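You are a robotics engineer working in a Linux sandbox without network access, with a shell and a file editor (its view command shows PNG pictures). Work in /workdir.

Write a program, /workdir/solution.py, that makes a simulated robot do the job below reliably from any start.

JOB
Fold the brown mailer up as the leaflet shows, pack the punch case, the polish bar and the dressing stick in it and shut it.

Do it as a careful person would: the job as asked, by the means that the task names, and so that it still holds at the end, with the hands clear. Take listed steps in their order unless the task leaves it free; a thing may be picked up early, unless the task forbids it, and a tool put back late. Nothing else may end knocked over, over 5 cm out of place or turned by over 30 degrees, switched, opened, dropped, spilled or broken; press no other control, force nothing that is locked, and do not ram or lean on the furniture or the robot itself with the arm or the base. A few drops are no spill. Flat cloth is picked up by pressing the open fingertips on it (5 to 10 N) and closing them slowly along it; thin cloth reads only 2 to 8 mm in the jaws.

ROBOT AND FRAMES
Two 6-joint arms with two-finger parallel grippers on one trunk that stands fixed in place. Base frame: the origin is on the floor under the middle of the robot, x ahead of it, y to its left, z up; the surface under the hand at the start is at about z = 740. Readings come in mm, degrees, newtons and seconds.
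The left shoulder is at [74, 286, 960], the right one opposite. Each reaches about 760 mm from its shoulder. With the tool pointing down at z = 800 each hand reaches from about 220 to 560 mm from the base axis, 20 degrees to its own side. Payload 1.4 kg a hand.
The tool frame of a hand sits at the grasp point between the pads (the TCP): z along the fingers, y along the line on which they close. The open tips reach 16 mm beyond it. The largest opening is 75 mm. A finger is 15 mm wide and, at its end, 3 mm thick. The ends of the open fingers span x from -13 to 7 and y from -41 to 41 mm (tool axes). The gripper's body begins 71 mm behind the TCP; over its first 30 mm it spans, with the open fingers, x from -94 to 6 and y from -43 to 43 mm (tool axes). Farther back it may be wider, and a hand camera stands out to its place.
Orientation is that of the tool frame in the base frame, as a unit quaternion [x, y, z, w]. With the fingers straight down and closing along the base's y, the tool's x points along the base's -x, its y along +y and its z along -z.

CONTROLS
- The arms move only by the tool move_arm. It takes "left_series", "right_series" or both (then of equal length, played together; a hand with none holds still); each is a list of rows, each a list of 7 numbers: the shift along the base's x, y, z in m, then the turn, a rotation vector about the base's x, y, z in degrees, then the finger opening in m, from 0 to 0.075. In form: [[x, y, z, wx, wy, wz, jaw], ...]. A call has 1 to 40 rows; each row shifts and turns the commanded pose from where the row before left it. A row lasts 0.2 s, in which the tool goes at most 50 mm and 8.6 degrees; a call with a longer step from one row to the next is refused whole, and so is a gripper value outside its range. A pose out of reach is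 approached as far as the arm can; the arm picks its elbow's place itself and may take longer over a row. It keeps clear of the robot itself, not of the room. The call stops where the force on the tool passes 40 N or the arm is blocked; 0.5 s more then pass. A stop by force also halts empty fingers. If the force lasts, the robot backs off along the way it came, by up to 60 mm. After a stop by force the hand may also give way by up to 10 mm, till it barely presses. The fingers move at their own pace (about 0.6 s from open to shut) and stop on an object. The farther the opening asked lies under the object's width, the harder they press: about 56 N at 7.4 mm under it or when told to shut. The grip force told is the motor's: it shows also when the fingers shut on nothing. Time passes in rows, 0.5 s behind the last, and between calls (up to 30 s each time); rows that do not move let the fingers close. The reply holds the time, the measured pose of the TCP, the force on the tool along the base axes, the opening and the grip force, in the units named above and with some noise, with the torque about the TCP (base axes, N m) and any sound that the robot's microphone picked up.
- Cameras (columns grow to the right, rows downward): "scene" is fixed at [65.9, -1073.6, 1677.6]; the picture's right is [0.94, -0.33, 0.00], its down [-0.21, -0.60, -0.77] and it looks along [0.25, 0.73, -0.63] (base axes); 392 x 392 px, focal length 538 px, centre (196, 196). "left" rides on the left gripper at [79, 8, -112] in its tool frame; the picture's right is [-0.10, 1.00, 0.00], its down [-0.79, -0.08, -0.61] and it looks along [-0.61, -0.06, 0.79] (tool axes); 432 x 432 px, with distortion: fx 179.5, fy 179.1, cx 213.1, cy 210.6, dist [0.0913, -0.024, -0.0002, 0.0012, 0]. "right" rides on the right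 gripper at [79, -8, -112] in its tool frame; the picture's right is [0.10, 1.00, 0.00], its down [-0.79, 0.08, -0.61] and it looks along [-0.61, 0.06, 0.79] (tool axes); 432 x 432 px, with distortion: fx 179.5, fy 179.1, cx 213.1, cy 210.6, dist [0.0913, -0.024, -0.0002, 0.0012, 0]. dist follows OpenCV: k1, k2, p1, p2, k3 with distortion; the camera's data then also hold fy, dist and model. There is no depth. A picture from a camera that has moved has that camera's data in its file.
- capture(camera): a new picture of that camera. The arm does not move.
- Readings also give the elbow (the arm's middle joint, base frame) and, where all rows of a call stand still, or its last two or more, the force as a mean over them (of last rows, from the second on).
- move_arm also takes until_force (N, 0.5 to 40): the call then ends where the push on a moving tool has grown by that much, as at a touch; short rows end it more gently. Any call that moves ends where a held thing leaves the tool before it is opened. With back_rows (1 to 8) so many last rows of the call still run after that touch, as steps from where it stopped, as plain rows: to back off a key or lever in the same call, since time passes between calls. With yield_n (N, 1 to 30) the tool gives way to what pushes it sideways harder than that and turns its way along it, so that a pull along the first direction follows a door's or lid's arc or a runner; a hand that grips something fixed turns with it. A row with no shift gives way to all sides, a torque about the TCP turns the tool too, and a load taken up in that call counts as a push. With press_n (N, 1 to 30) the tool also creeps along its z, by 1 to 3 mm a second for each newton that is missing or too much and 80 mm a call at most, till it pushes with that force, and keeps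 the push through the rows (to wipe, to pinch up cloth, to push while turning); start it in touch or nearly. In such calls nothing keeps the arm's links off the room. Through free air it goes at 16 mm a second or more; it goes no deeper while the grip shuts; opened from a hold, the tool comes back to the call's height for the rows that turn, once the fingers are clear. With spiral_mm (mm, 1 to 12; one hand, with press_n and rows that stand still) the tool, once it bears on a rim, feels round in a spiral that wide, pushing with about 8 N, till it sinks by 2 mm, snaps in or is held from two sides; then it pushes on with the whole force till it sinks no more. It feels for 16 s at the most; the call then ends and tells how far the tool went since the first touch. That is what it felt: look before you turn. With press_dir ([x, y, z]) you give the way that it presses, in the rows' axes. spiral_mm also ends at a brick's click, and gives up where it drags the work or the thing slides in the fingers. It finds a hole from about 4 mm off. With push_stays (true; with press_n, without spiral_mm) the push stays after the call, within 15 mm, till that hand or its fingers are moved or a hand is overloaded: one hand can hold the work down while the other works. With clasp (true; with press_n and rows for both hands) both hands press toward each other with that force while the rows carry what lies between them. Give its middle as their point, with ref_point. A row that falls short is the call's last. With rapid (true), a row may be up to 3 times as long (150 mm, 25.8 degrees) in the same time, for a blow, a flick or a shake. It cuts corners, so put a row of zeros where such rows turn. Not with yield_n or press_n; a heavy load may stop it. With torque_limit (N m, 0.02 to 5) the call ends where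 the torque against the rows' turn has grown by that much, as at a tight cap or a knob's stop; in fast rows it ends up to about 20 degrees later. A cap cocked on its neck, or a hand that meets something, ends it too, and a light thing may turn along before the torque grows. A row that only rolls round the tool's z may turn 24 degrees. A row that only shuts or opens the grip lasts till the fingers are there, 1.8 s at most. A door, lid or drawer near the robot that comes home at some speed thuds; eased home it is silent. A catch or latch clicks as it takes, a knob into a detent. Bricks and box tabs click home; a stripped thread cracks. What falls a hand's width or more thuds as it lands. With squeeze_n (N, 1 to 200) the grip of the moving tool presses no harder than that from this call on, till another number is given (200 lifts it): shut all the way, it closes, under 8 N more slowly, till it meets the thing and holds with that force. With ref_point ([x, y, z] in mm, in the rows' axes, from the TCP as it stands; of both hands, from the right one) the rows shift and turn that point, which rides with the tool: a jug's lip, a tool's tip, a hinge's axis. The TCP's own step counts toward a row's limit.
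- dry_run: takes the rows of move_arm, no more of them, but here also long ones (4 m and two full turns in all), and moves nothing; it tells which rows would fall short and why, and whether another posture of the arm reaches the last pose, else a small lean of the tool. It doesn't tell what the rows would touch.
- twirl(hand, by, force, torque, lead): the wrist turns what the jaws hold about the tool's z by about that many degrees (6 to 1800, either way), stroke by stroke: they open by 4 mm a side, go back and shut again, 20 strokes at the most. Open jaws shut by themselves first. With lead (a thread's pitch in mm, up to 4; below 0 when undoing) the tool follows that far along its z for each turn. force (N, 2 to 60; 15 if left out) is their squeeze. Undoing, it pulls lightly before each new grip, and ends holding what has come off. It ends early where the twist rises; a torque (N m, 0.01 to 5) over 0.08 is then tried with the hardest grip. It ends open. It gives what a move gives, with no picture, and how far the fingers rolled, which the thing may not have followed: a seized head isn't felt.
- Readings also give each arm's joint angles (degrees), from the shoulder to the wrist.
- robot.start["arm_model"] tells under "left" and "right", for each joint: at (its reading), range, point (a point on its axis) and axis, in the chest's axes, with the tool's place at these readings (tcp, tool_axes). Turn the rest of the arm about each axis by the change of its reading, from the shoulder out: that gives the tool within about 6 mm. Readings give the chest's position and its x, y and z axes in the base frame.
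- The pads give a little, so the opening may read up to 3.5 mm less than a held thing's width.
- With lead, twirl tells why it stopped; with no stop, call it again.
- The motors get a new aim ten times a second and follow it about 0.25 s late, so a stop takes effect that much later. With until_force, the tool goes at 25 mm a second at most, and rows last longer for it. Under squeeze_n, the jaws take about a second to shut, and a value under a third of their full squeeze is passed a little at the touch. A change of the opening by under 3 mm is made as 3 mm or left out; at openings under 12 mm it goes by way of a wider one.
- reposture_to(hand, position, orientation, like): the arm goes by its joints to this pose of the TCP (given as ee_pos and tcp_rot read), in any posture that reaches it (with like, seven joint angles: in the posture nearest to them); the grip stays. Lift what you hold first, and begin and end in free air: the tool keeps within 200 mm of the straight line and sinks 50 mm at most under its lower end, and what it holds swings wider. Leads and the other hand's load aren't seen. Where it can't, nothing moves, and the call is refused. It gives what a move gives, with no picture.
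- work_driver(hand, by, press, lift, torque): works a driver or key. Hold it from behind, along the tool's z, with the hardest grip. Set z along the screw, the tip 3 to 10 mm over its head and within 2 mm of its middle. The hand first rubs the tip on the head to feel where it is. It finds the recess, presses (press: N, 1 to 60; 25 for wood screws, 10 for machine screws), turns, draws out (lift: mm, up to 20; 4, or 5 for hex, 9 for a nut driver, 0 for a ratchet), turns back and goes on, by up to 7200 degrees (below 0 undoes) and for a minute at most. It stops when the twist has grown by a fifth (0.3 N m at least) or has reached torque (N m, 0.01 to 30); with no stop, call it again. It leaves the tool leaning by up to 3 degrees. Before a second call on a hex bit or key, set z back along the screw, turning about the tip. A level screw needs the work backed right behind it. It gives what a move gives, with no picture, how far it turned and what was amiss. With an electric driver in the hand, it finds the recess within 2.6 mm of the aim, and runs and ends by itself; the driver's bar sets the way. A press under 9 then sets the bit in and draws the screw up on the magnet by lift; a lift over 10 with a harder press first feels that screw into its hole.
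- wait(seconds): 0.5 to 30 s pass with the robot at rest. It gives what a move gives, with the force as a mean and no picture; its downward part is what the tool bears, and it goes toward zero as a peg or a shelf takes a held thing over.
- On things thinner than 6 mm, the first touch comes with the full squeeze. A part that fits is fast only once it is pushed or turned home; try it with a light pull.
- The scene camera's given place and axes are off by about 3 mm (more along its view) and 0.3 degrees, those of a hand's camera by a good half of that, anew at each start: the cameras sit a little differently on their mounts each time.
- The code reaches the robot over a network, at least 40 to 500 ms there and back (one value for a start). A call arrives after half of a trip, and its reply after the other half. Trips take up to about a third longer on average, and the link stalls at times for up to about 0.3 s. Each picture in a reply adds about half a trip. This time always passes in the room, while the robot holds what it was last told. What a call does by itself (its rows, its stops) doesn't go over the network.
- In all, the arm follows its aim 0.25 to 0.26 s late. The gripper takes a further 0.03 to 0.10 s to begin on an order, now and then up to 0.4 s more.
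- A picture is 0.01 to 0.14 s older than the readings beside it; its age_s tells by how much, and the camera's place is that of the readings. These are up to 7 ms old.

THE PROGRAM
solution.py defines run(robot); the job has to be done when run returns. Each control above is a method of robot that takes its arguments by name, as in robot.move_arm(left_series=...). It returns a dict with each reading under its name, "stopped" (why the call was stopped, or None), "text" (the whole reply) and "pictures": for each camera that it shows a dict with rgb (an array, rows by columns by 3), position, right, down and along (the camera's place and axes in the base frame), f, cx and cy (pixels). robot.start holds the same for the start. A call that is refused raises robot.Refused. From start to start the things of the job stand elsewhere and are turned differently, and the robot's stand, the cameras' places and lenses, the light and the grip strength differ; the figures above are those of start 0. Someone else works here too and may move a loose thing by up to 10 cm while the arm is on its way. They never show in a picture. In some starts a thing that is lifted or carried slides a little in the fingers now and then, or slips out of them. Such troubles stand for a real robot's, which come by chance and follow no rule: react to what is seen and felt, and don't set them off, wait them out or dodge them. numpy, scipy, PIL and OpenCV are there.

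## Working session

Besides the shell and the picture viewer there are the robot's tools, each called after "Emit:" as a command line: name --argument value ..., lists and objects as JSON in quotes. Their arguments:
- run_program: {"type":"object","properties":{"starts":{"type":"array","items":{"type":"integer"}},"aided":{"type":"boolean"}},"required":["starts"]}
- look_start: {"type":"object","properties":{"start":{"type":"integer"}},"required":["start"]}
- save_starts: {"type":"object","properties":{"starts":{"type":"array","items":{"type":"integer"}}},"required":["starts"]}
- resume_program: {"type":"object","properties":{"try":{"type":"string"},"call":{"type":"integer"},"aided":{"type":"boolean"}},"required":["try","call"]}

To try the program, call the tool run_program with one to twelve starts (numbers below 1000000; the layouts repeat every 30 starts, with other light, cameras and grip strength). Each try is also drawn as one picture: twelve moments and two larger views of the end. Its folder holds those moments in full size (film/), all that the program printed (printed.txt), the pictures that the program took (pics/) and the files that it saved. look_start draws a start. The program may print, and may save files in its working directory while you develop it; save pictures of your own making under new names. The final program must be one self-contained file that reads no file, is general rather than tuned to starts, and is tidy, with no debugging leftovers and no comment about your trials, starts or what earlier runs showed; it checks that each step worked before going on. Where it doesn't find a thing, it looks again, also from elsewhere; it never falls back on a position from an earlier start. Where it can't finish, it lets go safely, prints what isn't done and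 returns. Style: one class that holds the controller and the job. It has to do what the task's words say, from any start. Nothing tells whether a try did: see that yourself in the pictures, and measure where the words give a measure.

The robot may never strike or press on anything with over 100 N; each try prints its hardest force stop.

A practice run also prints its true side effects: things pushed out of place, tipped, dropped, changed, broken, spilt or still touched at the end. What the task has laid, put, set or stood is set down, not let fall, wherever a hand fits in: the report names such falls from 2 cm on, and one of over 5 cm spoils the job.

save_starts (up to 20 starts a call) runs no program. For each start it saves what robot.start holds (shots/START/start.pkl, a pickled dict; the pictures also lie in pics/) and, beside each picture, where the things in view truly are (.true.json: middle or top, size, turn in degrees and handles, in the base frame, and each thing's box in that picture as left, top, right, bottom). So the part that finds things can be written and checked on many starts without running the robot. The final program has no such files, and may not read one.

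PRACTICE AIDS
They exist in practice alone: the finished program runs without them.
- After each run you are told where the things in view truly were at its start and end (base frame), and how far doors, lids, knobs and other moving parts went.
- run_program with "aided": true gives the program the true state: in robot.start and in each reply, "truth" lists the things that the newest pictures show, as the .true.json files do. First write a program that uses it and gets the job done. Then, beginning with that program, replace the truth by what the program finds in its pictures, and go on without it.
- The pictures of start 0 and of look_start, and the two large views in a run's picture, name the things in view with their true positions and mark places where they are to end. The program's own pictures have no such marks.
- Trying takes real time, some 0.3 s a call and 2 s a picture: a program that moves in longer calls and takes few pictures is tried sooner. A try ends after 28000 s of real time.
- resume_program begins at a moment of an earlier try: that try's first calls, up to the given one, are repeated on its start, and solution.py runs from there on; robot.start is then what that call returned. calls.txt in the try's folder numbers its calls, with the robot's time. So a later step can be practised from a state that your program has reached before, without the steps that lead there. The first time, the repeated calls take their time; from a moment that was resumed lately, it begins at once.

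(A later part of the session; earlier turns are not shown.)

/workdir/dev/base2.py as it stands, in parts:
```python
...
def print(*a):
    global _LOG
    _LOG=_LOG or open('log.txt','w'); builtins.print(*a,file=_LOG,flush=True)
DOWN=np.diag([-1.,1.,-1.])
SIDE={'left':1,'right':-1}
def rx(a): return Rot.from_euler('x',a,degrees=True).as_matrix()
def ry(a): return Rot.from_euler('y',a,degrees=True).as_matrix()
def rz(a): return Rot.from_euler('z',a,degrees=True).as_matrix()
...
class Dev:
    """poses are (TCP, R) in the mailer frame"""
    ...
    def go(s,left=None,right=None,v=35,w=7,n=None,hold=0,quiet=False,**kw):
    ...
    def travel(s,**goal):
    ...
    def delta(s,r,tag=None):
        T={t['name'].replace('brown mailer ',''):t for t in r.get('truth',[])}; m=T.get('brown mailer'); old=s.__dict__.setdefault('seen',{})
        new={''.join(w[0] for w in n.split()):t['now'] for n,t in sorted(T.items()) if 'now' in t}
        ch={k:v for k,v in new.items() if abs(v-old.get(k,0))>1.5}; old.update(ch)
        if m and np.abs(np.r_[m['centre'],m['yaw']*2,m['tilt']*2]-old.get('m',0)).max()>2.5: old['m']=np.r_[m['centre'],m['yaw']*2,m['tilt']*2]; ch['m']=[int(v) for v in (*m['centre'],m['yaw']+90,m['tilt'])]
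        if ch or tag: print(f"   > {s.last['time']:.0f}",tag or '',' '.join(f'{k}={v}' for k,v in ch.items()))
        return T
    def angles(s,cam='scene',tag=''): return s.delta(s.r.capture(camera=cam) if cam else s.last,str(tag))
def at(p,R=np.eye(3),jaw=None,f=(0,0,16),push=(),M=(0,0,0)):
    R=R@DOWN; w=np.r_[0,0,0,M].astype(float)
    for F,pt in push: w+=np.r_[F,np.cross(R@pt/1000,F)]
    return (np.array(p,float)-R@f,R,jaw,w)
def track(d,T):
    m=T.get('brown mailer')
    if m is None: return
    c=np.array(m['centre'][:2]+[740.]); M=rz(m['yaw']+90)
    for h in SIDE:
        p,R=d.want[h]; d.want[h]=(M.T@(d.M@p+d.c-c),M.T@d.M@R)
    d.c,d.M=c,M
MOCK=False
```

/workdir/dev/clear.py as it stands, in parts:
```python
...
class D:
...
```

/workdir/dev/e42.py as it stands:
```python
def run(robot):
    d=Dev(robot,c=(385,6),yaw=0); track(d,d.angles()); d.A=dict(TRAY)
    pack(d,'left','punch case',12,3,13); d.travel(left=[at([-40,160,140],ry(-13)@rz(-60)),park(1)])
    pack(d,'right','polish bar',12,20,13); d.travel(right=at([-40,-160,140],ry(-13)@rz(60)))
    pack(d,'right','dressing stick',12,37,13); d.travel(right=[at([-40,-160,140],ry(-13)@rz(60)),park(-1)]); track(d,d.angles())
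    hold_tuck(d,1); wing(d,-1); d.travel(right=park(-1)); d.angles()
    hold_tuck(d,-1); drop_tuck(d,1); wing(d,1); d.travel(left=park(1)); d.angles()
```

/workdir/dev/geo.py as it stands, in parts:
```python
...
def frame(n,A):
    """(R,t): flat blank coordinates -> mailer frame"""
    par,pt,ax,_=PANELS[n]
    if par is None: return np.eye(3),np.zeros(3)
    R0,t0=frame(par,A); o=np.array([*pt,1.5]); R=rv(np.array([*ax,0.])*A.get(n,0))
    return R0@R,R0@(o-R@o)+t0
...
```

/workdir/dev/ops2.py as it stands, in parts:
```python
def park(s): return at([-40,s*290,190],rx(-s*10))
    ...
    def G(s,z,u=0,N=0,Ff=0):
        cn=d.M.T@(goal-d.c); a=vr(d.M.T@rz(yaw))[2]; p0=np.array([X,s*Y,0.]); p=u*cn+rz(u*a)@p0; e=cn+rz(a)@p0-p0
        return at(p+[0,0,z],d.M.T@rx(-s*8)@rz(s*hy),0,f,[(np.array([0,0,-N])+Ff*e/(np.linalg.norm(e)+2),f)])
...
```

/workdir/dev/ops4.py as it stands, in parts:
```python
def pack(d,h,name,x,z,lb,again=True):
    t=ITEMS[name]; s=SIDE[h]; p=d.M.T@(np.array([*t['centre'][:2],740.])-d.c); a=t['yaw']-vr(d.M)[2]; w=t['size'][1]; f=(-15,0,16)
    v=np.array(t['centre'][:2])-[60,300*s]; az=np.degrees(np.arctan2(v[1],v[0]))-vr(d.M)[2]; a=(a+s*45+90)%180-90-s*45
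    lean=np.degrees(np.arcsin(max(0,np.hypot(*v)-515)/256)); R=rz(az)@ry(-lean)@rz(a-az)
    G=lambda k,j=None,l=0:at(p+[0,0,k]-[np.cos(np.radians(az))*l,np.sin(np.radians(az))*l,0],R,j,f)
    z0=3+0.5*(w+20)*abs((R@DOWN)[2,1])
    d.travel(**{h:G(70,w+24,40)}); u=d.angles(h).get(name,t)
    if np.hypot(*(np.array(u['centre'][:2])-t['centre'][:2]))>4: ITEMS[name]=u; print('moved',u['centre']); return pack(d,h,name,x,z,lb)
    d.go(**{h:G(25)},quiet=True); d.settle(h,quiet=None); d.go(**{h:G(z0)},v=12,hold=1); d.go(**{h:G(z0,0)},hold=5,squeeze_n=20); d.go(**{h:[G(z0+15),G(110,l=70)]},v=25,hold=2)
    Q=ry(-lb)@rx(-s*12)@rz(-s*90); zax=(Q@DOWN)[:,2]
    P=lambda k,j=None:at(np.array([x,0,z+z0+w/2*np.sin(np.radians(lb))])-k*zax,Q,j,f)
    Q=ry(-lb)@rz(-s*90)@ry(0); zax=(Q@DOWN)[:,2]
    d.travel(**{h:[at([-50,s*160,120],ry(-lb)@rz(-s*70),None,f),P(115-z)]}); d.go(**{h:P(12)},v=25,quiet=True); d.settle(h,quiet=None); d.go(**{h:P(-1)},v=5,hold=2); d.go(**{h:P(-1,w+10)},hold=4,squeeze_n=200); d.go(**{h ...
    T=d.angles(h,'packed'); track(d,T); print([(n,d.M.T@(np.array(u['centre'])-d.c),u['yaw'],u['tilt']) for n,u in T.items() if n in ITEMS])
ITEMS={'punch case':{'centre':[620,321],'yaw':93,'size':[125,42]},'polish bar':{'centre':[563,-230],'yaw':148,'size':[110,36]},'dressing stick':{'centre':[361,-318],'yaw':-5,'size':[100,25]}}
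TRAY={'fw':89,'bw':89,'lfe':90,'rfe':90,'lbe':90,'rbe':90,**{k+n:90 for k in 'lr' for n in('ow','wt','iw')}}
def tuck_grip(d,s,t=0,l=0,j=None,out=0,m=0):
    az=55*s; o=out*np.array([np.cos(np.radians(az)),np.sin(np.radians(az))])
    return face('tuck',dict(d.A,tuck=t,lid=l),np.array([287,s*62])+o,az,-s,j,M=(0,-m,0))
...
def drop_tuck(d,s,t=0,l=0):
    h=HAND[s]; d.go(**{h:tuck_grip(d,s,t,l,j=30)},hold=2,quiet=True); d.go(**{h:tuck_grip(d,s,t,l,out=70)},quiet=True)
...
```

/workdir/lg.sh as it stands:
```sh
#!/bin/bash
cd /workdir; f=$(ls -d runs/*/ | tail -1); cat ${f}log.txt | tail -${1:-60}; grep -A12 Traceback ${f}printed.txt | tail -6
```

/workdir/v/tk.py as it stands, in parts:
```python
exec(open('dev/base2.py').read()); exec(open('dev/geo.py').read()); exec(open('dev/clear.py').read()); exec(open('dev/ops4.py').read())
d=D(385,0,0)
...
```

Emit:
resume_program --try "063_start27" --call 325 --aided true

```text
start 27: the program crashed; ended at 589 s after 30 calls; force stops 0; side effects: none; picture: runs/064_start27/film.png
truly, at the start (base frame, mm): brown mailer middle [372.0, 45.0, 741.0], turned -89.0 degrees; punch case middle [620.0, 321.0, 748.0], turned 93.0 degrees; brown mailer inside top [376.0, 45.0, 743.0], turned -89.0 degrees; polish bar middle [560.0, -230.0, 748.0], turned 149.0 degrees; dressing stick middle [361.0, -315.0, 748.0], turned -6.0 degrees; brown mailer right inner wall middle [376.0, -169.0, 741.0], turned to 0.0 degrees (shut 90.0, open 0.0); brown mailer right wall top middle [375.0, -130.0, 741.0], turned to 0.0 degrees (shut 90.0, open 0.0); brown mailer right outer wall middle [375.0, -90.0, 741.0], turned to -0.0 degrees (shut 90.0, open 0.0); brown mailer left front ear middle [276.0, 165.0, 741.0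], turned to -0.0 degrees (shut 90.0, open 0.0); brown mailer left outer wall middle [370.0, 180.0, 741.0], turned to -0.0 degrees (shut 90.0, open 0.0); brown mailer right back ear middle [469.0, -75.0, 741.0], turned to 0.0 degrees (shut 90.0, open 0.0); brown mailer front wall middle [277.0, 43.0, 741.0], turned to -0.0 degrees (shut 90.0, open 0.0); brown mailer right front ear middle [280.0, -78.0, 741.0], turned to -0.0 degrees (shut 90.0, open 0.0); brown mailer left wall top middle [370.0, 220.0, 741.0], turned to 0.0 degrees (shut 90.0, open 0.0); brown mailer left inner wall middle [369.0, 259.0, 741.0], turned to 0.0 degrees (shut 90.0, open 0.0); brown mailer left back ear middle [465.0, 168.0, 741.0], turned to 0.0 degrees (shut 90.0, open 0.0)
truly, at the end (base frame, mm): brown mailer middle [332.0, -211.0, 800.0], turned -59.0 degrees; punch case middle [708.0, 251.0, 748.0], turned 93.0 degrees; polish bar middle [563.0, -230.0, 748.0], turned 148.0 degrees; dressing stick middle [361.0, -318.0, 748.0], turned -6.0 degrees; brown mailer right lid wing middle [507.0, -240.0, 757.0], turned to -0.0 degrees (shut 90.0, open 0.0); brown mailer right outer wall middle [414.0, -277.0, 804.0], turned to 89.7 degrees (shut 90.0, open 0.0); brown mailer right inner wall middle [412.0, -270.0, 804.0], turned to 99.1 degrees (shut 90.0, open 0.0); brown mailer lid middle [449.0, -141.0, 757.0], turned to 0.7 degrees (shut 90.0, open 0.0); brown mailer front wall middle [358.0, -195.0, 863.0], turned to 89.5 degrees (shut 90.0, open 0.0); brown mailer tuck flap middle [525.0, -95.0, 768.0], turned to -0.5 degrees (shut 90.0, open 0.0); brown mailer back wall middle [369.0, -189.0, 746.0], turned to 90.7 degrees (shut 90.0, open 0.0); brown mailer left wall top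 middle [346.0, -92.0, 808.0], turned to 82.5 degrees (shut 90.0, open 0.0); brown mailer left outer wall middle [313.0, -107.0, 804.0], turned to 89.7 degrees (shut 90.0, open 0.0); brown mailer left inner wall middle [318.0, -113.0, 804.0], turned to 96.9 degrees (shut 90.0, open 0.0); brown mailer left lid wing middle [390.0, -43.0, 758.0], turned to 1.2 degrees (shut 90.0, open 0.0); scrap tray middle [445.0, -520.0, 755.0], turned -88.0 degrees
truly, parts that move: brown mailer right inner wall turns from 90 (shut) to 0 (open) degrees: 0 at the start, 0 to 99.1 on the way, 99.1 at the end; brown mailer right wall top turns from 90 (shut) to 0 (open) degrees: 0 at the start, 0 to 81.4 on the way, 80.3 at the end; brown mailer right outer wall turns from 90 (shut) to 0 (open) degrees: -0 at the start, -0 to 89.7 on the way, 89.7 at the end; brown mailer left front ear turns from 90 (shut) to 0 (open) degrees: -0 at the start, -0 to 89.6 on the way, 89.5 at the end; brown mailer left outer wall turns from 90 (shut) to 0 (open) degrees: -0 at the start, -0.1 to 90 on the way, 89.7 at the end; brown mailer right back ear turns from 90 (shut) to 0 (open) degrees: 0 at the start, 0 to 89.5 on the way, 89.5 at the end; brown mailer front wall turns from 90 (shut) to 0 (open) degrees: -0 at the start, -0 to 89.5 on the way, 89.5 at the end; brown mailer right front ear turns from 90 (shut) to 0 (open) degrees: -0 at the start, -0 to 89.5 on the way, 89.5 at the end
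Traceback (most recent call last):
  File "solution.py", line 422, in run
    pack(d,'right','polish bar',12,20,13); d.travel(right=at([-40,-160,140],ry(-13)@rz(60)))
    ~~~~^^^^^^^^^^^^^^^^^^^^^^^^^^^^^^^^^
  File "solution.py", line 392, in pack
    d.go(**{h:G(25)},quiet=True); d.settle(h,quiet=None); d.go(**{h:G(z0)},v=12,hold=1); d.go(**{h:G(z0,0)},hold=5,squeeze_n=20); d.go(**{h:[G(z0+15),G(110,l=70)]},v=25,hold=2)
                                                          ~~~~^^^^^^^^^^^^^^^^^^^^^^^^^
  File "solution.py", line 102, in go
    if s.bad>2: raise RuntimeError('out of reach')
                ^^^^^^^^^^^^^^^^^^^^^^^^^^^^^^^^^^
RuntimeError: out of reach
```

```bash
cd /workdir && ./lg.sh 100 | cut -c1-190 | tail -72
```

```text
   > 535  lbe=89.5 lfe=89.5 liw=97.0 low=89.7 lwt=82.4 rfe=89.5 riw=98.6 row=89.7 rwt=80.8 m=[385, 6, 741, 1, 0]
   > 539  rbe=89.5
moved [661.0, 275.0, 748.0]
moved [683.0, 249.0, 748.0]
t550.5 l tip[304.  253.2  18.5] err[2.2 0.5 3.3] [-0.1 -0.5 -0. ] F[0.4, -1.0, 1.0] jaw 66.3 
t557.0 l tip[305.6 254.   18.9] err[3.7 1.3 3.6] [ 0.1 -1.  -0.2] F[-3.4, -0.1, 0.4] jaw 0.0 
t559.5 l tip[231.  261.3 108.4] err[-1.1  1.7 -0.6] [-0.1 -0.4  0.1] F[4.0, -0.2, 0.6] jaw 0.0 
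   > 563  l=1.8 m=[365, -170, 741, 24, 0]
   > 565  fw=89.4 m=[327, -225, 799, 33, 79]
   > 566  m=[332, -211, 800, 31, 84]
t571.9 l tip[13.1 14.6 24.7] err[ 0.8 -0.5  1.7] [ 0.1 -0.4  0. ] F[-1.7, 2.3, 0.8] jaw 0.0 
t574.2 l tip[14.3 14.1 24.3] err[ 1.9 -0.9  1.3] [ 0.  -0.4 -0.3] F[0.4, -0.6, 0.0] jaw 52.0 
   > 576 packed 
[('punch case', array([560.2, 202.4,   8. ]), 93.0, 0), ('polish bar', array([ 188.2, -135.3,    8. ]), 148.0, 0), ('dressing stick', array([ -30.3, -106.7,    8. ]), -6.0, 0)]
   > 582  bw=90.7
   !! ['right hand out of reach, approached as far as the arm can: row 18 (row 18: joint 6 at its end (1 is at the shoulder); sh']
   !! ['right hand out of reach, approached as far as the arm can: row 1 (row 1: joint 6 at its end (1 is at the shoulder); shor']
t589.1 r tip[ 133.1 -140.4   85. ] err[0. 0. 0.] [0. 0. 0.] F[-2.7, -1.7, -0.1] jaw 59.8 
   !! ['right hand out of reach, approached as far as the arm can: row 1 (row 1: joint 6 at its end (1 is at the shoulder); shor']
    ~~~~^^^^^^^^^^^^^^^^^^^^^^^^^^^^^^^^^
  File "solution.py", line 392, in pack
    d.go(**{h:G(25)},quiet=True); d.settle(h,quiet=None); d.go(**{h:G(z0)},v=12,hold=1); d.go(**{h:G(z0,0)},hold=5,squeeze_n=20); d.go(**{h:[G(z0+15),G(110,l=70)]},v=25,hold=2)
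                                                          ~~~~^^^^^^^^^^^^^^^^^^^^^^^^^
  File "solution.py", line 102, in go
    if s.bad>2: raise RuntimeError('out of reach')
```

```bash
cd /workdir
python3 - <<'E'
s=open('dev/ops4.py').read()
s=s.replace("    d.go(**{h:G(25)},quiet=True)","""    if lean>6:
        Q=rz(az)@ry(-lean-4); u=rz(az)@[-1,0,0]; L=np.hypot(*v)-490; g=(5,0,16); D=lambda k,l=0,N=0:at(p+[0,0,k]+l*u,Q,0,g,[(np.array([0,0,-N])+0.5*N*u*(l>0),g)])
        d.travel(**{h:D(45)}); d.go(**{h:[D(17),D(17,0,6)]},v=8); d.go(**{h:[D(17,L,6),D(17,L),D(70,L+20)]},v=15); ITEMS[name]=d.angles(h).get(name,{**t,'centre':np.array(t['centre'][:2])*0+[530,270]}); print(ITEMS[name]); return pack(d,h,name,x,z,lb)
    d.go(**{h:G(25)},quiet=True)""")
s=s.replace("d.travel(**{h:[at([-50,s*160,120]","d.travel(**{h:[at([-30,s*280,130],ry(-lb)@rz(-s*50),None,f),at([-50,s*160,120]")
open('dev/ops4.py','w').write(s)
s=open('dev/base2.py').read()
s=s.replace("        if ch or tag: print(","        if m and m['tilt']>25: raise RuntimeError('tipped')\n        if ch or tag: print(")
open('dev/base2.py','w').write(s)
E
./mk.sh dev/base2.py dev/geo.py dev/ops.py dev/ops2.py dev/ops3.py dev/ops4.py dev/e42.py; python3 dev/mock.py
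```

```text
Traceback (most recent call last):
  File "/workdir/dev/mock.py", line 41, in <module>
    g['run'](Mock())
    ~~~~~~~~^^^^^^^^
  File "<string>", line 425, in run
  File "<string>", line 395, in pack
  File "<string>", line 110, in travel
TypeError: unsupported operand type(s) for -: 'NoneType' and 'float'
```

Emit:
resume_program --try "063_start27" --call 325 --aided true

```text
start 27: the program crashed; ended at 543 s after 7 calls; force stops 0; side effects: none; picture: runs/065_start27/film.png
truly, at the start (base frame, mm): brown mailer middle [372.0, 45.0, 741.0], turned -89.0 degrees; punch case middle [620.0, 321.0, 748.0], turned 93.0 degrees; brown mailer inside top [376.0, 45.0, 743.0], turned -89.0 degrees; polish bar middle [560.0, -230.0, 748.0], turned 149.0 degrees; dressing stick middle [361.0, -315.0, 748.0], turned -6.0 degrees; brown mailer right inner wall middle [376.0, -169.0, 741.0], turned to 0.0 degrees (shut 90.0, open 0.0); brown mailer right wall top middle [375.0, -130.0, 741.0], turned to 0.0 degrees (shut 90.0, open 0.0); brown mailer right outer wall middle [375.0, -90.0, 741.0], turned to -0.0 degrees (shut 90.0, open 0.0); brown mailer left front ear middle [276.0, 165.0, 741.0], turned to -0.0 degrees (shut 90.0, open 0.0); brown mailer left outer wall middle [370.0, 180.0, 741.0], turned to -0.0 degrees (shut 90.0, open 0.0); brown mailer right back ear middle [469.0, -75.0, 741.0], turned to 0.0 degrees (shut 90.0, open 0.0); brown mailer front wall middle [277.0, 43.0, 741.0], turned to -0.0 degrees (shut 90.0, open 0.0); brown mailer right front ear middle [280.0, -78.0, 741.0], turned to -0.0 degrees (shut 90.0, open 0.0); brown mailer left wall top middle [370.0, 220.0, 741.0], turned to 0.0 degrees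 (shut 90.0, open 0.0); brown mailer left inner wall middle [369.0, 259.0, 741.0], turned to 0.0 degrees (shut 90.0, open 0.0); brown mailer left back ear middle [465.0, 168.0, 741.0], turned to 0.0 degrees (shut 90.0, open 0.0)
truly, at the end (base frame, mm): brown mailer middle [385.0, 6.0, 741.0], turned -89.0 degrees; punch case middle [683.0, 249.0, 748.0], turned 94.0 degrees; brown mailer inside top [389.0, 6.0, 743.0], turned -89.0 degrees; polish bar middle [563.0, -230.0, 748.0], turned 148.0 degrees; dressing stick middle [361.0, -318.0, 748.0], turned -5.0 degrees; brown mailer right lid wing middle [450.0, -107.0, 872.0], turned to -0.1 degrees (shut 90.0, open 0.0); brown mailer right wall top middle [388.0, -89.0, 815.0], turned to 80.8 degrees (shut 90.0, open 0.0); brown mailer left lid wing middle [445.0, 122.0, 872.0], turned to -1.4 degrees (shut 90.0, open 0.0); brown mailer right outer wall middle [388.0, -92.0, 778.0], turned to 89.7 degrees (shut 90.0, open 0.0); brown mailer right inner wall middle [388.0, -85.0, 780.0], turned to 98.6 degrees (shut 90.0, open 0.0); brown mailer left back ear middle [416.0, 102.0, 777.0], turned to 89.5 degrees (shut 90.0, open 0.0); brown mailer left wall top middle [383.0, 101.0, 815.0], turned to 82.4 degrees (shut 90.0, open 0.0); brown mailer left outer wall middle [383.0, 105.0, 778.0], turned to 89.7 degrees (shut 90.0, open 0.0); brown mailer left inner wall middle [383.0, 98.0, 779.0], turned to 97.0 degrees (shut 90.0, open 0.0); brown mailer tuck flap middle [450.0, 8.0, 962.0], turned to -0.3 degrees (shut 90.0, open 0.0); scrap tray middle [445.0, -520.0, 755.0], turned -88.0 degrees
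truly, parts that move: brown mailer right inner wall turns from 90 (shut) to 0 (open) degrees: 0 at the start, 0 to 98.6 on the way, 98.6 at the end; brown mailer right wall top turns from 90 (shut) to 0 (open) degrees: 0 at the start, 0 to 80.8 on the way, 80.8 at the end; brown mailer right outer wall turns from 90 (shut) to 0 (open) degrees: -0 at the start, -0 to 89.7 on the way, 89.7 at the end; brown mailer left front ear turns from 90 (shut) to 0 (open) degrees: -0 at the start, -0 to -0 on the way, -0 at the end; brown mailer left outer wall turns from 90 (shut) to 0 (open) degrees: -0 at the start, -0 to 89.7 on the way, 89.7 at the end; brown mailer right back ear turns from 90 (shut) to 0 (open) degrees: 0 at the start, 0 to 89.5 on the way, 89.5 at the end; brown mailer front wall turns from 90 (shut) to 0 (open) degrees: -0 at the start, -0 to -0 on the way, -0 at the end; brown mailer right front ear turns from 90 (shut) to 0 (open) degrees: -0 at the start, -0 to 89.5 on the way, 89.5 at the end
Traceback (most recent call last):
  File "solution.py", line 425, in run
    pack(d,'left','punch case',12,3,13); d.travel(left=[at([-40,160,140],ry(-13)@rz(-60)),park(1)])
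    ~~~~^^^^^^^^^^^^^^^^^^^^^^^^^^^^^^^
  File "solution.py", line 392, in pack
    if np.hypot(*(np.array(u['centre'][:2])-t['centre'][:2]))>4: ITEMS[name]=u; print('moved',u['centre']); return pack(d,h,name,x,z,lb)
                                                                                                                   ~~~~^^^^^^^^^^^^^^^^^
  File "solution.py", line 392, in pack
    if np.hypot(*(np.array(u['centre'][:2])-t['centre'][:2]))>4: ITEMS[name]=u; print('moved',u['centre']); return pack(d,h,name,x,z,lb)
                                                                                                                   ~~~~^^^^^^^^^^^^^^^^^
  File "solution.py", line 395, in pack
    d.travel(**{h:D(45)}); d.go(**{h:[D(17),D(17,0,6)]},v=8); d.go(**{h:[D(17,L,6),D(17,L),D(70,L+20)]},v=15); ITEMS[name]=d.angles(h).get(name,{**t,'centre':np.array(t['centre'][:2])*0+[530,270]}); print(ITEMS[name]); return pack(d,h,name,x,z,lb)
    ~~~~~~~~^^^^^^^^^^^^^
  File "solution.py", line 110, in travel
    n=int(max(abs(q1-q0).max()/7,np.linalg.norm(fk(h,q0)[0]-fk(h,q1)[0])/35))+1
                  ~~^~~
TypeError: unsupported operand type(s) for -: 'NoneType' and 'float'
```

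```bash
cd /workdir && ./lg.sh 100 | cut -c1-190 | tail -72
```

```text
   > 535  lbe=89.5 liw=97.0 low=89.7 lwt=82.4 rbe=89.5 riw=98.6 row=89.7 rwt=80.8 m=[385, 6, 741, 1, 0]
   > 539  rfe=89.5
moved [661.0, 275.0, 748.0]
moved [683.0, 249.0, 748.0]
    ~~~~^^^^^^^^^^^^^^^^^^^^^^^^^^^^^^^
  File "solution.py", line 392, in pack
    if np.hypot(*(np.array(u['centre'][:2])-t['centre'][:2]))>4: ITEMS[name]=u; print('moved',u['centre']); return pack(d,h,name,x,z,lb)
                                                                                                                   ~~~~^^^^^^^^^^^^^^^^^
  File "solution.py", line 392, in pack
    if np.hypot(*(np.array(u['centre'][:2])-t['centre'][:2]))>4: ITEMS[name]=u; print('moved',u['centre']); return pack(d,h,name,x,z,lb)
```

```bash
cd /workdir && sed -i 's/Q=rz(az)@ry(-lean-4)/Q=rz(az)@ry(-lean-17)/' dev/ops4.py && ./mk.sh dev/base2.py dev/geo.py dev/ops.py dev/ops2.py dev/ops3.py dev/ops4.py dev/e42.py; python3 dev/mock.py; sed "s/'centre':\[620,321\]/'centre':[683,249]/" -i solution.py; python3 dev/mock.py;  ./mk.sh dev/base2.py dev/geo.py dev/ops.py dev/ops2.py dev/ops3.py dev/ops4.py dev/e42.py
```

```text
line [425, 391, 113] {'l finger/lwing': 1}
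```

Emit:
resume_program --try "063_start27" --call 325 --aided true

```text
start 27: the program ran to its end; ended at 755 s after 125 calls; force stops 0; side effects: parcel flap is still touched; picture: runs/066_start27/film.png
truly, at the start (base frame, mm): brown mailer middle [372.0, 45.0, 741.0], turned -89.0 degrees; punch case middle [620.0, 321.0, 748.0], turned 93.0 degrees; brown mailer inside top [376.0, 45.0, 743.0], turned -89.0 degrees; polish bar middle [560.0, -230.0, 748.0], turned 149.0 degrees; dressing stick middle [361.0, -315.0, 748.0], turned -6.0 degrees; brown mailer right inner wall middle [376.0, -169.0, 741.0], turned to 0.0 degrees (shut 90.0, open 0.0); brown mailer right wall top middle [375.0, -130.0, 741.0], turned to 0.0 degrees (shut 90.0, open 0.0); brown mailer right outer wall middle [375.0, -90.0, 741.0], turned to -0.0 degrees (shut 90.0, open 0.0); brown mailer left front ear middle [276.0, 165.0, 741.0], turned to -0.0 degrees (shut 90.0, open 0.0); brown mailer left outer wall middle [370.0, 180.0, 741.0], turned to -0.0 degrees (shut 90.0, open 0.0); brown mailer right back ear middle [469.0, -75.0, 741.0], turned to 0.0 degrees (shut 90.0, open 0.0); brown mailer front wall middle [277.0, 43.0, 741.0], turned to -0.0 degrees (shut 90.0, open 0.0); brown mailer right front ear middle [280.0, -78.0, 741.0], turned to -0.0 degrees (shut 90.0, open 0.0); brown mailer left wall top middle [370.0, 220.0, 741.0], turned to 0.0 degrees (shut 90.0, open 0.0); brown mailer left inner wall middle [369.0, 259.0, 741.0], turned to 0.0 degrees (shut 90.0, open 0.0); brown mailer left back ear middle [465.0, 168.0, 741.0], turned to 0.0 degrees (shut 90.0, open 0.0)
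truly, at the end (base frame, mm): brown mailer middle [383.0, 6.0, 741.0], turned -89.0 degrees; punch case middle [397.0, 0.0, 751.0], turned 91.0 degrees; brown mailer inside top [387.0, 6.0, 743.0], turned -89.0 degrees; polish bar middle [394.0, 11.0, 768.0], turned -89.0 degrees; dressing stick middle [396.0, 6.0, 785.0], turned 91.0 degrees; brown mailer tuck flap middle [449.0, 8.0, 962.0], turned to 1.3 degrees (shut 90.0, open 0.0); brown mailer right lid wing middle [421.0, -77.0, 873.0], turned to 96.9 degrees (shut 90.0, open 0.0); brown mailer lid middle [446.0, 8.0, 872.0], turned to -1.6 degrees (shut 90.0, open 0.0); brown mailer right wall top middle [386.0, -89.0, 815.0], turned to 80.7 degrees (shut 90.0, open 0.0); brown mailer left lid wing middle [417.0, 91.0, 873.0], turned to 96.1 degrees (shut 90.0, open 0.0); brown mailer right back ear middle [419.0, -88.0, 777.0], turned to 89.5 degrees (shut 90.0, open 0.0); brown mailer right inner wall middle [386.0, -85.0, 780.0], turned to 98.7 degrees (shut 90.0, open 0.0); brown mailer right outer wall middle [386.0, -92.0, 778.0], turned to 89.7 degrees (shut 90.0, open 0.0); brown mailer back wall middle [443.0, 8.0, 778.0], turned to 89.2 degrees (shut 90.0, open 0.0); brown mailer right front ear middle [353.0, -90.0, 777.0], turned to 89.5 degrees (shut 90.0, open 0.0); brown mailer left wall top middle [381.0, 101.0, 815.0], turned to 82.4 degrees (shut 90.0, open 0.0)
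truly, parts that move: brown mailer right inner wall turns from 90 (shut) to 0 (open) degrees: 0 at the start, 0 to 98.7 on the way, 98.7 at the end; brown mailer right wall top turns from 90 (shut) to 0 (open) degrees: 0 at the start, 0 to 80.8 on the way, 80.7 at the end; brown mailer right outer wall turns from 90 (shut) to 0 (open) degrees: -0 at the start, -0 to 89.7 on the way, 89.7 at the end; brown mailer left front ear turns from 90 (shut) to 0 (open) degrees: -0 at the start, -0 to 89.5 on the way, 89.5 at the end; brown mailer left outer wall turns from 90 (shut) to 0 (open) degrees: -0 at the start, -0 to 89.7 on the way, 89.7 at the end; brown mailer right back ear turns from 90 (shut) to 0 (open) degrees: 0 at the start, 0 to 89.5 on the way, 89.5 at the end; brown mailer front wall turns from 90 (shut) to 0 (open) degrees: -0 at the start, -0 to 89.5 on the way, 89.5 at the end; brown mailer right front ear turns from 90 (shut) to 0 (open) degrees: -0 at the start, -0 to 89.5 on the way, 89.5 at the end
```

```bash
cd /workdir && ./lg.sh 100 | cut -c1-170 | tail -75
```

```text
   > 535  lbe=89.5 liw=97.0 low=89.7 lwt=82.4 rbe=89.5 riw=98.6 row=89.7 rwt=80.8 m=[385, 6, 741, 1, 0]
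   > 539  rfe=89.5
moved [661.0, 275.0, 748.0]
moved [683.0, 249.0, 748.0]
t548.2 l tip[302.3 238.4  21.6] err[-3.5  1.2  1.3] [-0.6  0.6 -0.4] F[1.9, 0.1, 8.3] jaw 0.0 
t552.2 l tip[148.7 253.4  72.4] err[-2.7  0.8 -0.9] [-0.7  0.4 -0.2] F[2.6, 0.4, -1.7] jaw 0.0 
   > 552  bw=89.0
{'name': 'punch case', 'centre': [551.0, 260.0, 748.0], 'size': [125.0, 42.0, 17.0], 'yaw': 94.0, 'tilt': 0, 'foot_top_z': [740.0, 757.0]}
t564.6 l tip[170.3 265.9   6.5] err[ 0.6 -0.2  3.5] [ 0.1 -0.5  0.3] F[0.4, 0.2, 1.5] jaw 66.0 
t568.4 l tip[168.4 266.5   1.4] err[-1.2  0.4 -1.6] [ 0.3 -0.1  0.3] F[2.6, -0.3, 1.3] jaw 41.8 
t570.9 l tip[ 97.9 275.9 107.8] err[-1.9  2.8 -2.2] [0.4 0.5 0.4] F[5.8, -1.3, -2.6] jaw 41.8 
   > 575  fw=89.1
t584.2 l tip[15.1 10.8 12. ] err[ 2.8 -4.   2.2] [-0.6 -0.4 -0. ] F[-2.0, 1.5, -1.5] jaw 41.8 
t586.2 l tip[15.4 10.1 12. ] err[ 3.  -4.7  2.2] [-0.7 -0.6 -0.1] F[-1.2, 1.1, -0.5] jaw 52.0 
   > 588 packed lfe=89.5
[('punch case', array([13.9, -5.2, 11. ]), 91.0, 0), ('polish bar', array([ 173.9, -239.1,    8. ]), 148.0, 0), ('dressing stick', array([ -29.7, -323.5,    8. ]), -5.0, 
t603.6 r tip[ 158.  -231.8   -1. ] err[-3.2 -0.9 -4. ] [-0.1  0.6 -0.2] F[4.7, -0.1, -0.4] jaw 60.2 
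t607.3 r tip[ 159.8 -231.8    0.4] err[-1.3 -0.9 -2.6] [-0.1  0.3 -0.2] F[2.9, 0.3, 0.5] jaw 35.7 
t609.7 r tip[  93.9 -237.6  108. ] err[ 2.3  1.8 -2. ] [-0.1  0.6  0.2] F[3.8, 0.5, -0.9] jaw 35.7 
t623.7 r tip[ 11.6 -12.9  26.6] err[-0.6  2.   0.5] [0.3 0.  0.2] F[-1.6, -1.4, -0.2] jaw 35.7 
t625.7 r tip[ 11.6 -12.8  26.7] err[-0.6  2.1  0.6] [0.3 0.  0.2] F[-0.2, -0.3, 0.3] jaw 45.9 
   > 627 packed 
[('punch case', array([13.9, -5.2, 11. ]), 91.0, 0), ('polish bar', array([11.1,  4.8, 28. ]), -89.0, 0), ('dressing stick', array([ -29.7, -323.5,    8. ]), -5.0, 0)]
t639.3 r tip[ -46.4 -320.5    3.6] err[-1.8  1.5  0.6] [-0.   0.1 -0.3] F[-0.8, 0.6, 2.3] jaw 49.0 
t643.2 r tip[ -47.2 -319.8    1.3] err[-2.6  2.2 -1.7] [ 0.1  0.3 -0.2] F[-2.6, -0.5, 0.3] jaw 24.8 
t645.7 r tip[-116.4 -315.6  108.3] err[-2.   0.9 -1.7] [ 0.2  0.3 -0.2] F[2.3, 0.4, -1.0] jaw 24.8 
t658.9 r tip[ 12.8 -16.   40.9] err[ 0.6 -1.1 -0.9] [0.2 0.2 0.2] F[-0.9, 0.0, 0.3] jaw 24.8 
t661.0 r tip[ 12.9 -16.1  40.9] err[ 0.7 -1.2 -0.9] [0.2 0.2 0.2] F[-1.2, 0.3, 0.3] jaw 34.7 
   > 662 packed 
[('punch case', array([13.9, -5.2, 11. ]), 91.0, 0), ('polish bar', array([11.1,  4.8, 28. ]), -89.0, 0), ('dressing stick', array([13. , -0.2, 45. ]), 91.0, 0)]
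t682.8 l tip[ 62.7  63.5 226.3] err[-0.2  0.8 -2.3] [ 0.2  0.3 -0.2] F[-0.6, 1.9, 0.8] jaw 2.0 
t690.6 r tip[  50.1 -136.1  140.9] err[ 5.9 -1.5 -0.6] [-0.  -1.4 -0.2] F[6.3, -1.3, -1.2] jaw 0.0 
   > 691  rlw=14.8
   > 691 30 
t693.2 r tip[ 15.5 -93.8 144.5] err[4.4 0.4 2.6] [ 0.1 -1.1 -0.2] F[3.4, -2.8, 0.1] jaw 0.0 
   > 693  rlw=87.6
   > 693 90 
t695.9 r tip[ 27.1 -56.1 146.8] err[6.8 1.2 5. ] [ 0.7 -1.6 -0.3] F[-0.8, -2.2, 1.7] jaw 0.0 
   > 696  rlw=138.7
   > 696 130 
t698.6 r tip[ 41.  -48.1 146.9] err[ 9.7 -1.7  5.3] [ 0.1 -2.5 -1.1] F[1.6, -0.2, 0.5] jaw 0.0 
   > 699  rlw=163.1
   > 699 150 
t701.4 r tip[ 49.4 -45.4 146.8] err[10.3 -3.9  5.4] [ 0.  -2.6 -1.5] F[-1.8, -2.0, 0.6] jaw 0.0 
   > 701  l=-1.6 rlw=172.0 tf=1.6
   > 701 162 
   > 704  rlw=97.0
   > 706 free 
t724.4 r tip[ 63.5 -62.7 228.2] err[ 0.6 -0.1 -0.4] [-0.2  0.   0.2] F[0.4, 0.1, 0.9] jaw 2.0 
t736.3 l tip[ 48.4 134.5 141.5] err[ 4.  -0.1  0.1] [ 0.  -1.7  0.9] F[5.5, 1.5, -1.0] jaw 0.0 
   > 736  llw=15.4 tf=-0.1
   > 736 30 
t739.1 l tip[ 10.2  91.6 144. ] err[-0.8 -2.5  2. ] [-0.6 -0.6  0.2] F[5.9, 2.8, -1.6] jaw 0.0 
   > 739  llw=90.5
   > 739 90 
t741.6 l tip[ 22.3  57.1 149.5] err[ 1.9 -0.1  7.6] [-1.  -1.8  0.4] F[-0.9, 2.4, 1.9] jaw 0.0 
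   > 742  llw=134.2
   > 742 130 
t744.3 l tip[ 37.2  46.8 148.2] err[5.9 0.6 6.5] [-0.9 -2.3  1.2] F[-4.4, 2.1, 2.0] jaw 0.0 
   > 744  llw=160.1
   > 744 150 
t747.1 l tip[ 47.9  44.6 147.8] err[8.8 3.1 6.2] [-0.9 -2.7  1.6] F[-2.5, 1.6, 1.8] jaw 0.0 
   > 747  llw=172.0
   > 747 162 
   > 750  llw=96.2
   > 751 free 
```

```bash
cd /workdir
cat >> dev/ops4.py <<'E'
def pin(d,n,A,pt,R,Fn=0,Ft=0,off=0):
    Rp,t=frame(n,dict(d.A,**A)); N=Rp[:,2]; T=R@DOWN
    return at(Rp@[*pt,0]+t-(off+8*abs(T[:,0]@N)+3*abs(T[:,1]@N))*N,R,0,(-1,0,16),[(Fn*N+Ft*Rp[:,0],(-1,0,16))])
def shut(d,k=0.004):
    Mt=lambda t:k*min(0.4*t+8,max(0,t-45)); Ml=lambda l:k*min(0.4*l+8,l)
    d.go(right=[tuck_grip(d,-1,t,-2,m=k*(0.4*t+8)) for t in np.linspace(0,86,10)],hold=1); d.angles('left','bent')
    d.go(right=[tuck_grip(d,-1,t,0,m=Mt(t)) for t in (70,55,46)],quiet=True); drop_tuck(d,-1,46); track(d,d.angles('left','free')); d.A.update(tuck=45)
    def both(l,t,oT=0,oL=0,r=45,rl=48):
        A={'lid':l,'tuck':t}; Fn=Mt(t)/r*1000*(oT==0); m=Ml(l)-Fn*(r+115*np.cos(np.radians(t)))/1000
        return dict(left=pin(d,'tuck',A,(246.7+r,20),ry(-np.interp(l+t,[45,172],[18,40]))@rx(-28)@rz(65),Fn,min(m,0)/0.115,oT),
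                    right=pin(d,'lid',A,(131.7+rl,-25),ry(8)@rx(45)@rz(-65),max(m,0)/rl*1000*(oL==0),0,oL))
    def path(*pts,**kw):
        P=[both(*p) for p in pts]; d.A.update(lid=pts[-1][0],tuck=pts[-1][1]); d.go(**{h:[p[h] for p in P] for h in SIDE},**kw); d.angles('left',pts[-1])
    p=both(0,45,30,25); d.travel(left=[at([-40,160,250],ry(-20)@rx(-25)@rz(40),0),p['left']],right=[at([100,-200,200],rx(45)@rz(-65),0),p['right']])
    path((0,45,3,10),v=15,quiet=True)
    path((4,55,0,8),(8,68,0,8),(12,82,0,6),n=3)
    path((15,95,0,3),(17,107),(20,116),n=3)
    path((30,116),(40,117),(50,117),n=3)
    path((56,117),(60,114),(65,110),n=3)
    def L(l,r=48,F=None,off=0): return pin(d,'lid',{'lid':l},(131.7+r,-25),ry(8)@rx(45)@rz(-65),Ml(l)/r*1000+1 if F is None else F,0,off)
    p=d.want['left']; d.go(left=[(p[0]+[-25,0,8],None,None,np.zeros(6)),(p[0]+[-50,40,60],None)],right=L(68)); d.angles('left','off')
    d.go(right=[L(l) for l in (75,82,88)],n=3); d.angles('left',88); d.go(right=L(91,F=12),n=4,hold=2); d.angles('left','pressed')
    d.go(right=L(90,F=0,off=0),n=3); d.angles('left','eased'); d.go(right=L(90,F=0,off=50)); d.angles('left','free')
    d.travel(left=park(1),right=park(-1)); d.angles()
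E
cat > dev/e43.py <<'E'
def run(robot):
    d=Dev(robot,c=(383,6),yaw=0); track(d,d.angles()); d.A=dict(TRAY,lwing=96,rwing=96); d.jaw['right']=0
    if MOCK: d.want['right']=tuck_grip(d,-1)[:2]
    shut(d)
E
./mk.sh dev/base2.py dev/geo.py dev/ops.py dev/ops2.py dev/ops3.py dev/ops4.py dev/e43.py; python3 dev/mock.py; tail -1 runs/066_start27/calls.txt
```

```text
call 1 line [450, 428] right -2.2 [398.2 -68.2 942.9] [ 29.6  22.1 160.9 -90.2  63.6 -87.3]
line [450, 436, 113] {'r rack/lid': 6, 'r rack/rwing': 5}
line [450, 437, 435] {'r rack/lid': 2, 'r rack/tuck': 6, 'r rack/rwing': 3}
line [450, 438, 435] {'r rack/lid': 4, 'r rack/rwing': 6}
line [450, 439, 435] {'r rack/lid': 4}
450 755.0 s capture
```

```bash
cd /workdir && sed -i 's/(131.7+rl,-25)/(131.7+rl,-42)/; s/(131.7+r,-25)/(131.7+r,-42)/; s/np.linspace(0,86,10)/np.linspace(0,80,10)/; s/ry(8)@rx(45)/ry(12)@rx(45)/g; s/(246.7+r,20)/(246.7+r,5)/' dev/ops4.py; ./mk.sh dev/base2.py dev/geo.py dev/ops.py dev/ops2.py dev/ops3.py dev/ops4.py dev/e43.py; python3 dev/mock.py
```

```text
(no output)
```

Emit:
resume_program --try "066_start27" --call 450 --aided true

```text
start 27: the program ran to its end; ended at 809 s after 31 calls; force stops 0; side effects: none; picture: runs/067_start27/film.png
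truly, at the start (base frame, mm): brown mailer middle [372.0, 45.0, 741.0], turned -89.0 degrees; punch case middle [620.0, 321.0, 748.0], turned 93.0 degrees; brown mailer inside top [376.0, 45.0, 743.0], turned -89.0 degrees; polish bar middle [560.0, -230.0, 748.0], turned 149.0 degrees; dressing stick middle [361.0, -315.0, 748.0], turned -6.0 degrees; brown mailer right inner wall middle [376.0, -169.0, 741.0], turned to 0.0 degrees (shut 90.0, open 0.0); brown mailer right wall top middle [375.0, -130.0, 741.0], turned to 0.0 degrees (shut 90.0, open 0.0); brown mailer right outer wall middle [375.0, -90.0, 741.0], turned to -0.0 degrees (shut 90.0, open 0.0); brown mailer left front ear middle [276.0, 165.0, 741.0], turned to -0.0 degrees (shut 90.0, open 0.0); brown mailer left outer wall middle [370.0, 180.0, 741.0], turned to -0.0 degrees (shut 90.0, open 0.0); brown mailer right back ear middle [469.0, -75.0, 741.0], turned to 0.0 degrees (shut 90.0, open 0.0); brown mailer front wall middle [277.0, 43.0, 741.0], turned to -0.0 degrees (shut 90.0, open 0.0); brown mailer right front ear middle [280.0, -78.0, 741.0], turned to -0.0 degrees (shut 90.0, open 0.0); brown mailer left wall top middle [370.0, 220.0, 741.0], turned to 0.0 degrees (shut 90.0, open 0.0); brown mailer left inner wall middle [369.0, 259.0, 741.0], turned to 0.0 degrees (shut 90.0, open 0.0); brown mailer left back ear middle [465.0, 168.0, 741.0], turned to 0.0 degrees (shut 90.0, open 0.0)
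truly, at the end (base frame, mm): brown mailer middle [394.0, 0.0, 741.0], turned -95.0 degrees; punch case middle [406.0, -7.0, 751.0], turned 85.0 degrees; polish bar middle [404.0, 4.0, 768.0], turned -95.0 degrees; dressing stick middle [404.0, -1.0, 785.0], turned 85.0 degrees; brown mailer right wall top middle [385.0, -95.0, 815.0], turned to 80.1 degrees (shut 90.0, open 0.0); brown mailer right lid wing middle [382.0, -83.0, 828.0], turned to 96.8 degrees (shut 90.0, open 0.0); brown mailer right outer wall middle [384.0, -98.0, 778.0], turned to 89.7 degrees (shut 90.0, open 0.0); brown mailer right inner wall middle [385.0, -91.0, 780.0], turned to 99.2 degrees (shut 90.0, open 0.0); brown mailer left wall top middle [403.0, 95.0, 815.0], turned to 82.6 degrees (shut 90.0, open 0.0); brown mailer left lid wing middle [397.0, 84.0, 828.0], turned to 95.9 degrees (shut 90.0, open 0.0); brown mailer left outer wall middle [403.0, 98.0, 778.0], turned to 89.7 degrees (shut 90.0, open 0.0); brown mailer left inner wall middle [402.0, 91.0, 779.0], turned to 96.8 degrees (shut 90.0, open 0.0); brown mailer tuck flap middle [329.0, 6.0, 874.0], turned to 55.9 degrees (shut 90.0, open 0.0); brown mailer lid middle [406.0, -1.0, 849.0], turned to 51.5 degrees (shut 90.0, open 0.0); scrap tray middle [445.0, -520.0, 755.0], turned -88.0 degrees; brown mailer front wall middle [335.0, 5.0, 778.0], turned to 90.6 degrees (shut 90.0, open 0.0)
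truly, parts that move: brown mailer right inner wall turns from 90 (shut) to 0 (open) degrees: 0 at the start, 0 to 99.2 on the way, 99.2 at the end; brown mailer right wall top turns from 90 (shut) to 0 (open) degrees: 0 at the start, 0 to 80.8 on the way, 80.1 at the end; brown mailer right outer wall turns from 90 (shut) to 0 (open) degrees: -0 at the start, -0 to 89.7 on the way, 89.7 at the end; brown mailer left front ear turns from 90 (shut) to 0 (open) degrees: -0 at the start, -0 to -0 on the way, -0 at the end; brown mailer left outer wall turns from 90 (shut) to 0 (open) degrees: -0 at the start, -0 to 89.7 on the way, 89.7 at the end; brown mailer right back ear turns from 90 (shut) to 0 (open) degrees: 0 at the start, 0 to 89.5 on the way, 89.5 at the end; brown mailer front wall turns from 90 (shut) to 0 (open) degrees: -0 at the start, -0 to 90.6 on the way, 90.6 at the end; brown mailer right front ear turns from 90 (shut) to 0 (open) degrees: -0 at the start, -0 to 89.5 on the way, 89.5 at the end
```

```bash
cd /workdir && ./lg.sh 100 | cut -c1-170 | tail -75
```

```text
   > 755  bw=89.2 fw=89.5 llw=96.1 lwt=82.4 l=-1.6 rbe=89.5 riw=98.7 rlw=96.9 row=89.7 rwt=80.7 m=[383, 6, 741, 1, 0]
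t760.6 r tip[ 26.7 -61.2 197.6] err[-1.2  1.4 -0.6] [ 0.4 -1.1 -0.2] F[-0.8, -1.9, 4.6] jaw 2.0 
   > 761  l=0.2 tf=79.0 m=[388, 9, 741, 1, 0]
   > 761 bent 
   > 763  tf=46.0
   > 765  tf=40.4
   > 766 free 
   > 778  lbe=89.5
   > 779 (0, 45, 3, 10) rfe=89.5
t782.1 l tip[  3.2   7.6 198.7] err[9.9 3.1 8.7] [ 0.3 -2.   1.8] F[3.8, -0.9, 3.8] jaw 0.0 
t782.1 r tip[ 60.5 -39.5 118.3] err[-1.6  1.8 -6.1] [ 0.4  0.8 -0.6] F[5.4, 0.9, -0.9] jaw 0.0 
   > 782  bw=91.0 l=10.0 tf=63.2
   > 782 (12, 82, 0, 6) 
t785.3 l tip[  4.8   6.5 173.1] err[17.2  2.1 17.3] [-0.5 -3.8  2.6] F[-1.4, 1.6, 6.1] jaw 0.0 
t785.3 r tip[ 47.4 -40.2 116.7] err[-1.2  1.1 -5.2] [ 0.3  1.  -0.6] F[-1.8, 0.0, 0.5] jaw 0.0 
   > 785  liw=97.0 l=11.9 tf=111.7
   > 785 (20, 116) 
t788.6 l tip[-11.6  -1.3 156.6] err[31.5 -5.3 46.6] [-5.5 -8.3  4.3] F[-7.4, 5.1, 12.8] jaw 0.0 
t788.6 r tip[ 41.  -42.8 110.5] err[12.2 -1.6 -0.8] [ 0.5 -2.3 -1.9] F[10.1, -0.6, 1.3] jaw 0.0 
   > 789  l=26.4 tf=114.5 m=[392, 3, 741, -1, 0]
   > 789 (50, 117) 
t791.8 l tip[-40.    8.9  92. ] err[15.2  4.2 10.8] [-0.3 -2.9  3.5] F[-1.2, 1.0, 2.0] jaw 0.0 
t791.8 r tip[ 33.8 -44.3 102.7] err[12.9 -3.1  0.3] [ 0.5 -2.3 -1.9] F[4.5, -1.5, 3.0] jaw 0.0 
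   > 792  l=47.9 m=[399, 0, 741, -4, 0]
   > 792 (65, 110) 
t794.2 l tip[-108.4   45.9  142.2] err[-2.3  1.6  1.5] [ 0.5 -0.1 -0. ] F[1.7, -3.0, -1.3] jaw 0.0 
t794.2 r tip[ 24.5 -43.8  96.5] err[ 5.3 -2.6 -3.9] [ 0.3 -0.9 -1.6] F[3.8, -1.5, 4.8] jaw 0.0 
   > 794  l=58.5 tf=67.1 m=[394, 0, 741, -5, 0]
   > 794 off 
t797.3 r tip[ 19.9 -43.3  80.8] err[ 7.  -2.  -4.2] [ 0.1 -0.6 -1.6] F[4.3, -3.1, 7.7] jaw 0.0 
   > 797  l=84.3 tf=62.1
   > 797 88 
t800.0 r tip[ 17.2 -39.8  77.7] err[ 4.8  1.6 -4.7] [-0.1 -1.  -1. ] F[1.9, -1.1, 12.7] jaw 0.0 
   > 800  tf=55.9
   > 800 pressed 
t802.0 r tip[ 11.  -36.3  86. ] err[-1.2  4.6  2.2] [ 2.2  1.  -0.9] F[5.9, 0.0, 0.6] jaw 0.0 
   > 802  l=81.9
   > 802 eased 
t804.0 r tip[ 10.6 -37.7 132.6] err[-2.3  3.5 -0.9] [ 1.   0.8 -0.3] F[-6.4, -0.8, -0.1] jaw 0.0 
   > 804  l=51.5
   > 804 free 
   > 808  low=89.7
```

```bash
cd /workdir && ls runs/067_start27/film runs/067_start27/pics | tr '\n' ' '; python3 mont.py 067 left k=4 n=8 r=2,10 s=0.9 2>&1 | tail -1; cat mont.py | head -30
```

```text
runs/067_start27/film: 00_534s.png 01_563s.png 02_593s.png 03_626s.png 04_659s.png 05_694s.png 06_732s.png 07_755s.png 08_756s.png 09_797s.png 10_809s.png 11_809s.png  runs/067_start27/pics: 512_scene.json 512_scene.png 513_scene.json 513_scene.png 515_left.json 515_left.png 519_left.json 519_left.png 523_left.json 523_left.png 525_left.json 525_left.png 527_left.json 527_left.png 529_left.json 529_left.png 531_left.json 531_left.png 533_left.json 533_left.png 536_left.json 536_left.png 538_left.json 538_left.png 540_left.json 540_left.png 542_left.json 542_left.png 544_scene.json 544_scene.png ValueError: need at least one array to concatenate
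import sys,glob,cv2,numpy as np
# mont.py run cam [cols scale crop(x0,y0,x1,y1) first last]
run=sorted(glob.glob(f'runs/{sys.argv[1]}*'))[-1]; cam=sys.argv[2]
kw=dict(a.split('=') for a in sys.argv[3:])
fs=sorted(glob.glob(f'{run}/pics/*_{cam}.png')) if cam!='film' else sorted(glob.glob(f'{run}/film/*.png'))
if 'n' in kw:
    ns=set(int(x) for x in kw['n'].split(',')); fs=[f for f in fs if int(f.split('/')[-1].split('_')[0]) in ns]
if 'r' in kw:
    a,b=map(int,kw['r'].split(',')); fs=[f for f in fs if a<=int(f.split('/')[-1].split('_')[0])<=b]
if 'last' in kw: fs=fs[-int(kw['last']):]
ims=[]
for f in fs:
    im=cv2.imread(f)
    if 'left' in f or 'right' in f: im=im[::-1,::-1].copy()
    if cam=='*': im=cv2.resize(im,(432,432))
    if 'c' in kw: x0,y0,x1,y1=map(int,kw['c'].split(',')); im=im[y0:y1,x0:x1]
    s=float(kw.get('s',1)); im=cv2.resize(im,None,fx=s,fy=s,interpolation=cv2.INTER_CUBIC if s>1 else cv2.INTER_AREA)
    cv2.putText(im,f.split('/')[-1][:-4],(3,14),0,0.5,(0,255,255),1); ims.append(im)
k=int(kw.get('k',4))
while len(ims)%k: ims.append(0*ims[0])
out=np.vstack([np.hstack(ims[i:i+k]) for i in range(0,len(ims),k)]); cv2.imwrite(kw.get('o','v/a.png'),out); print(run,out.shape)
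```

View /workdir/v/a.png

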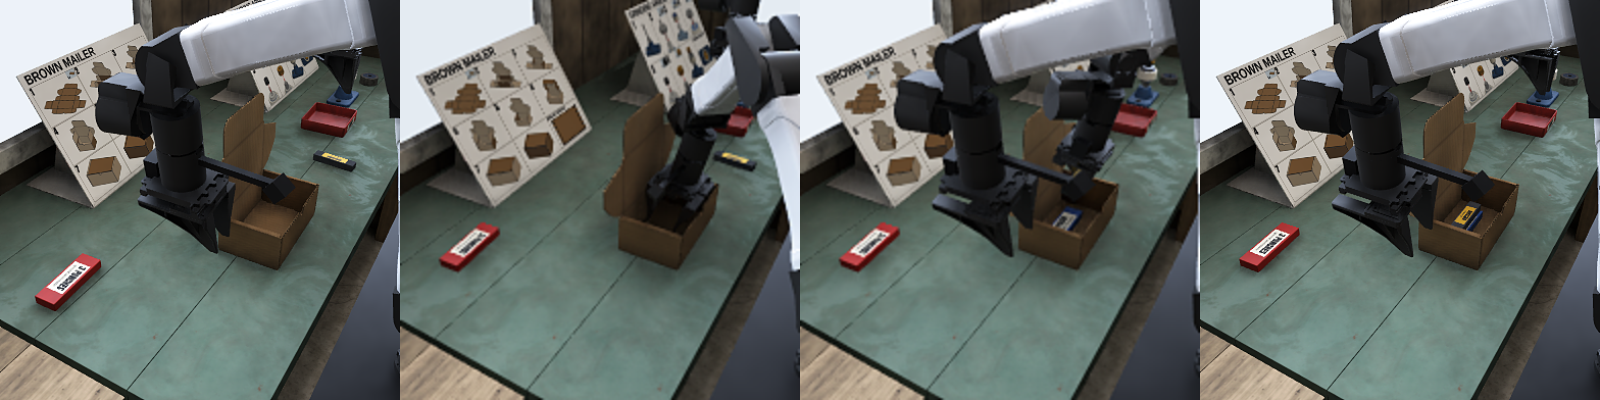

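```bash
cd /workdir && python3 mont.py 067 left k=3 r=523,533 s=1.1
```

```text
runs/067_start27 (950, 1425, 3)
```

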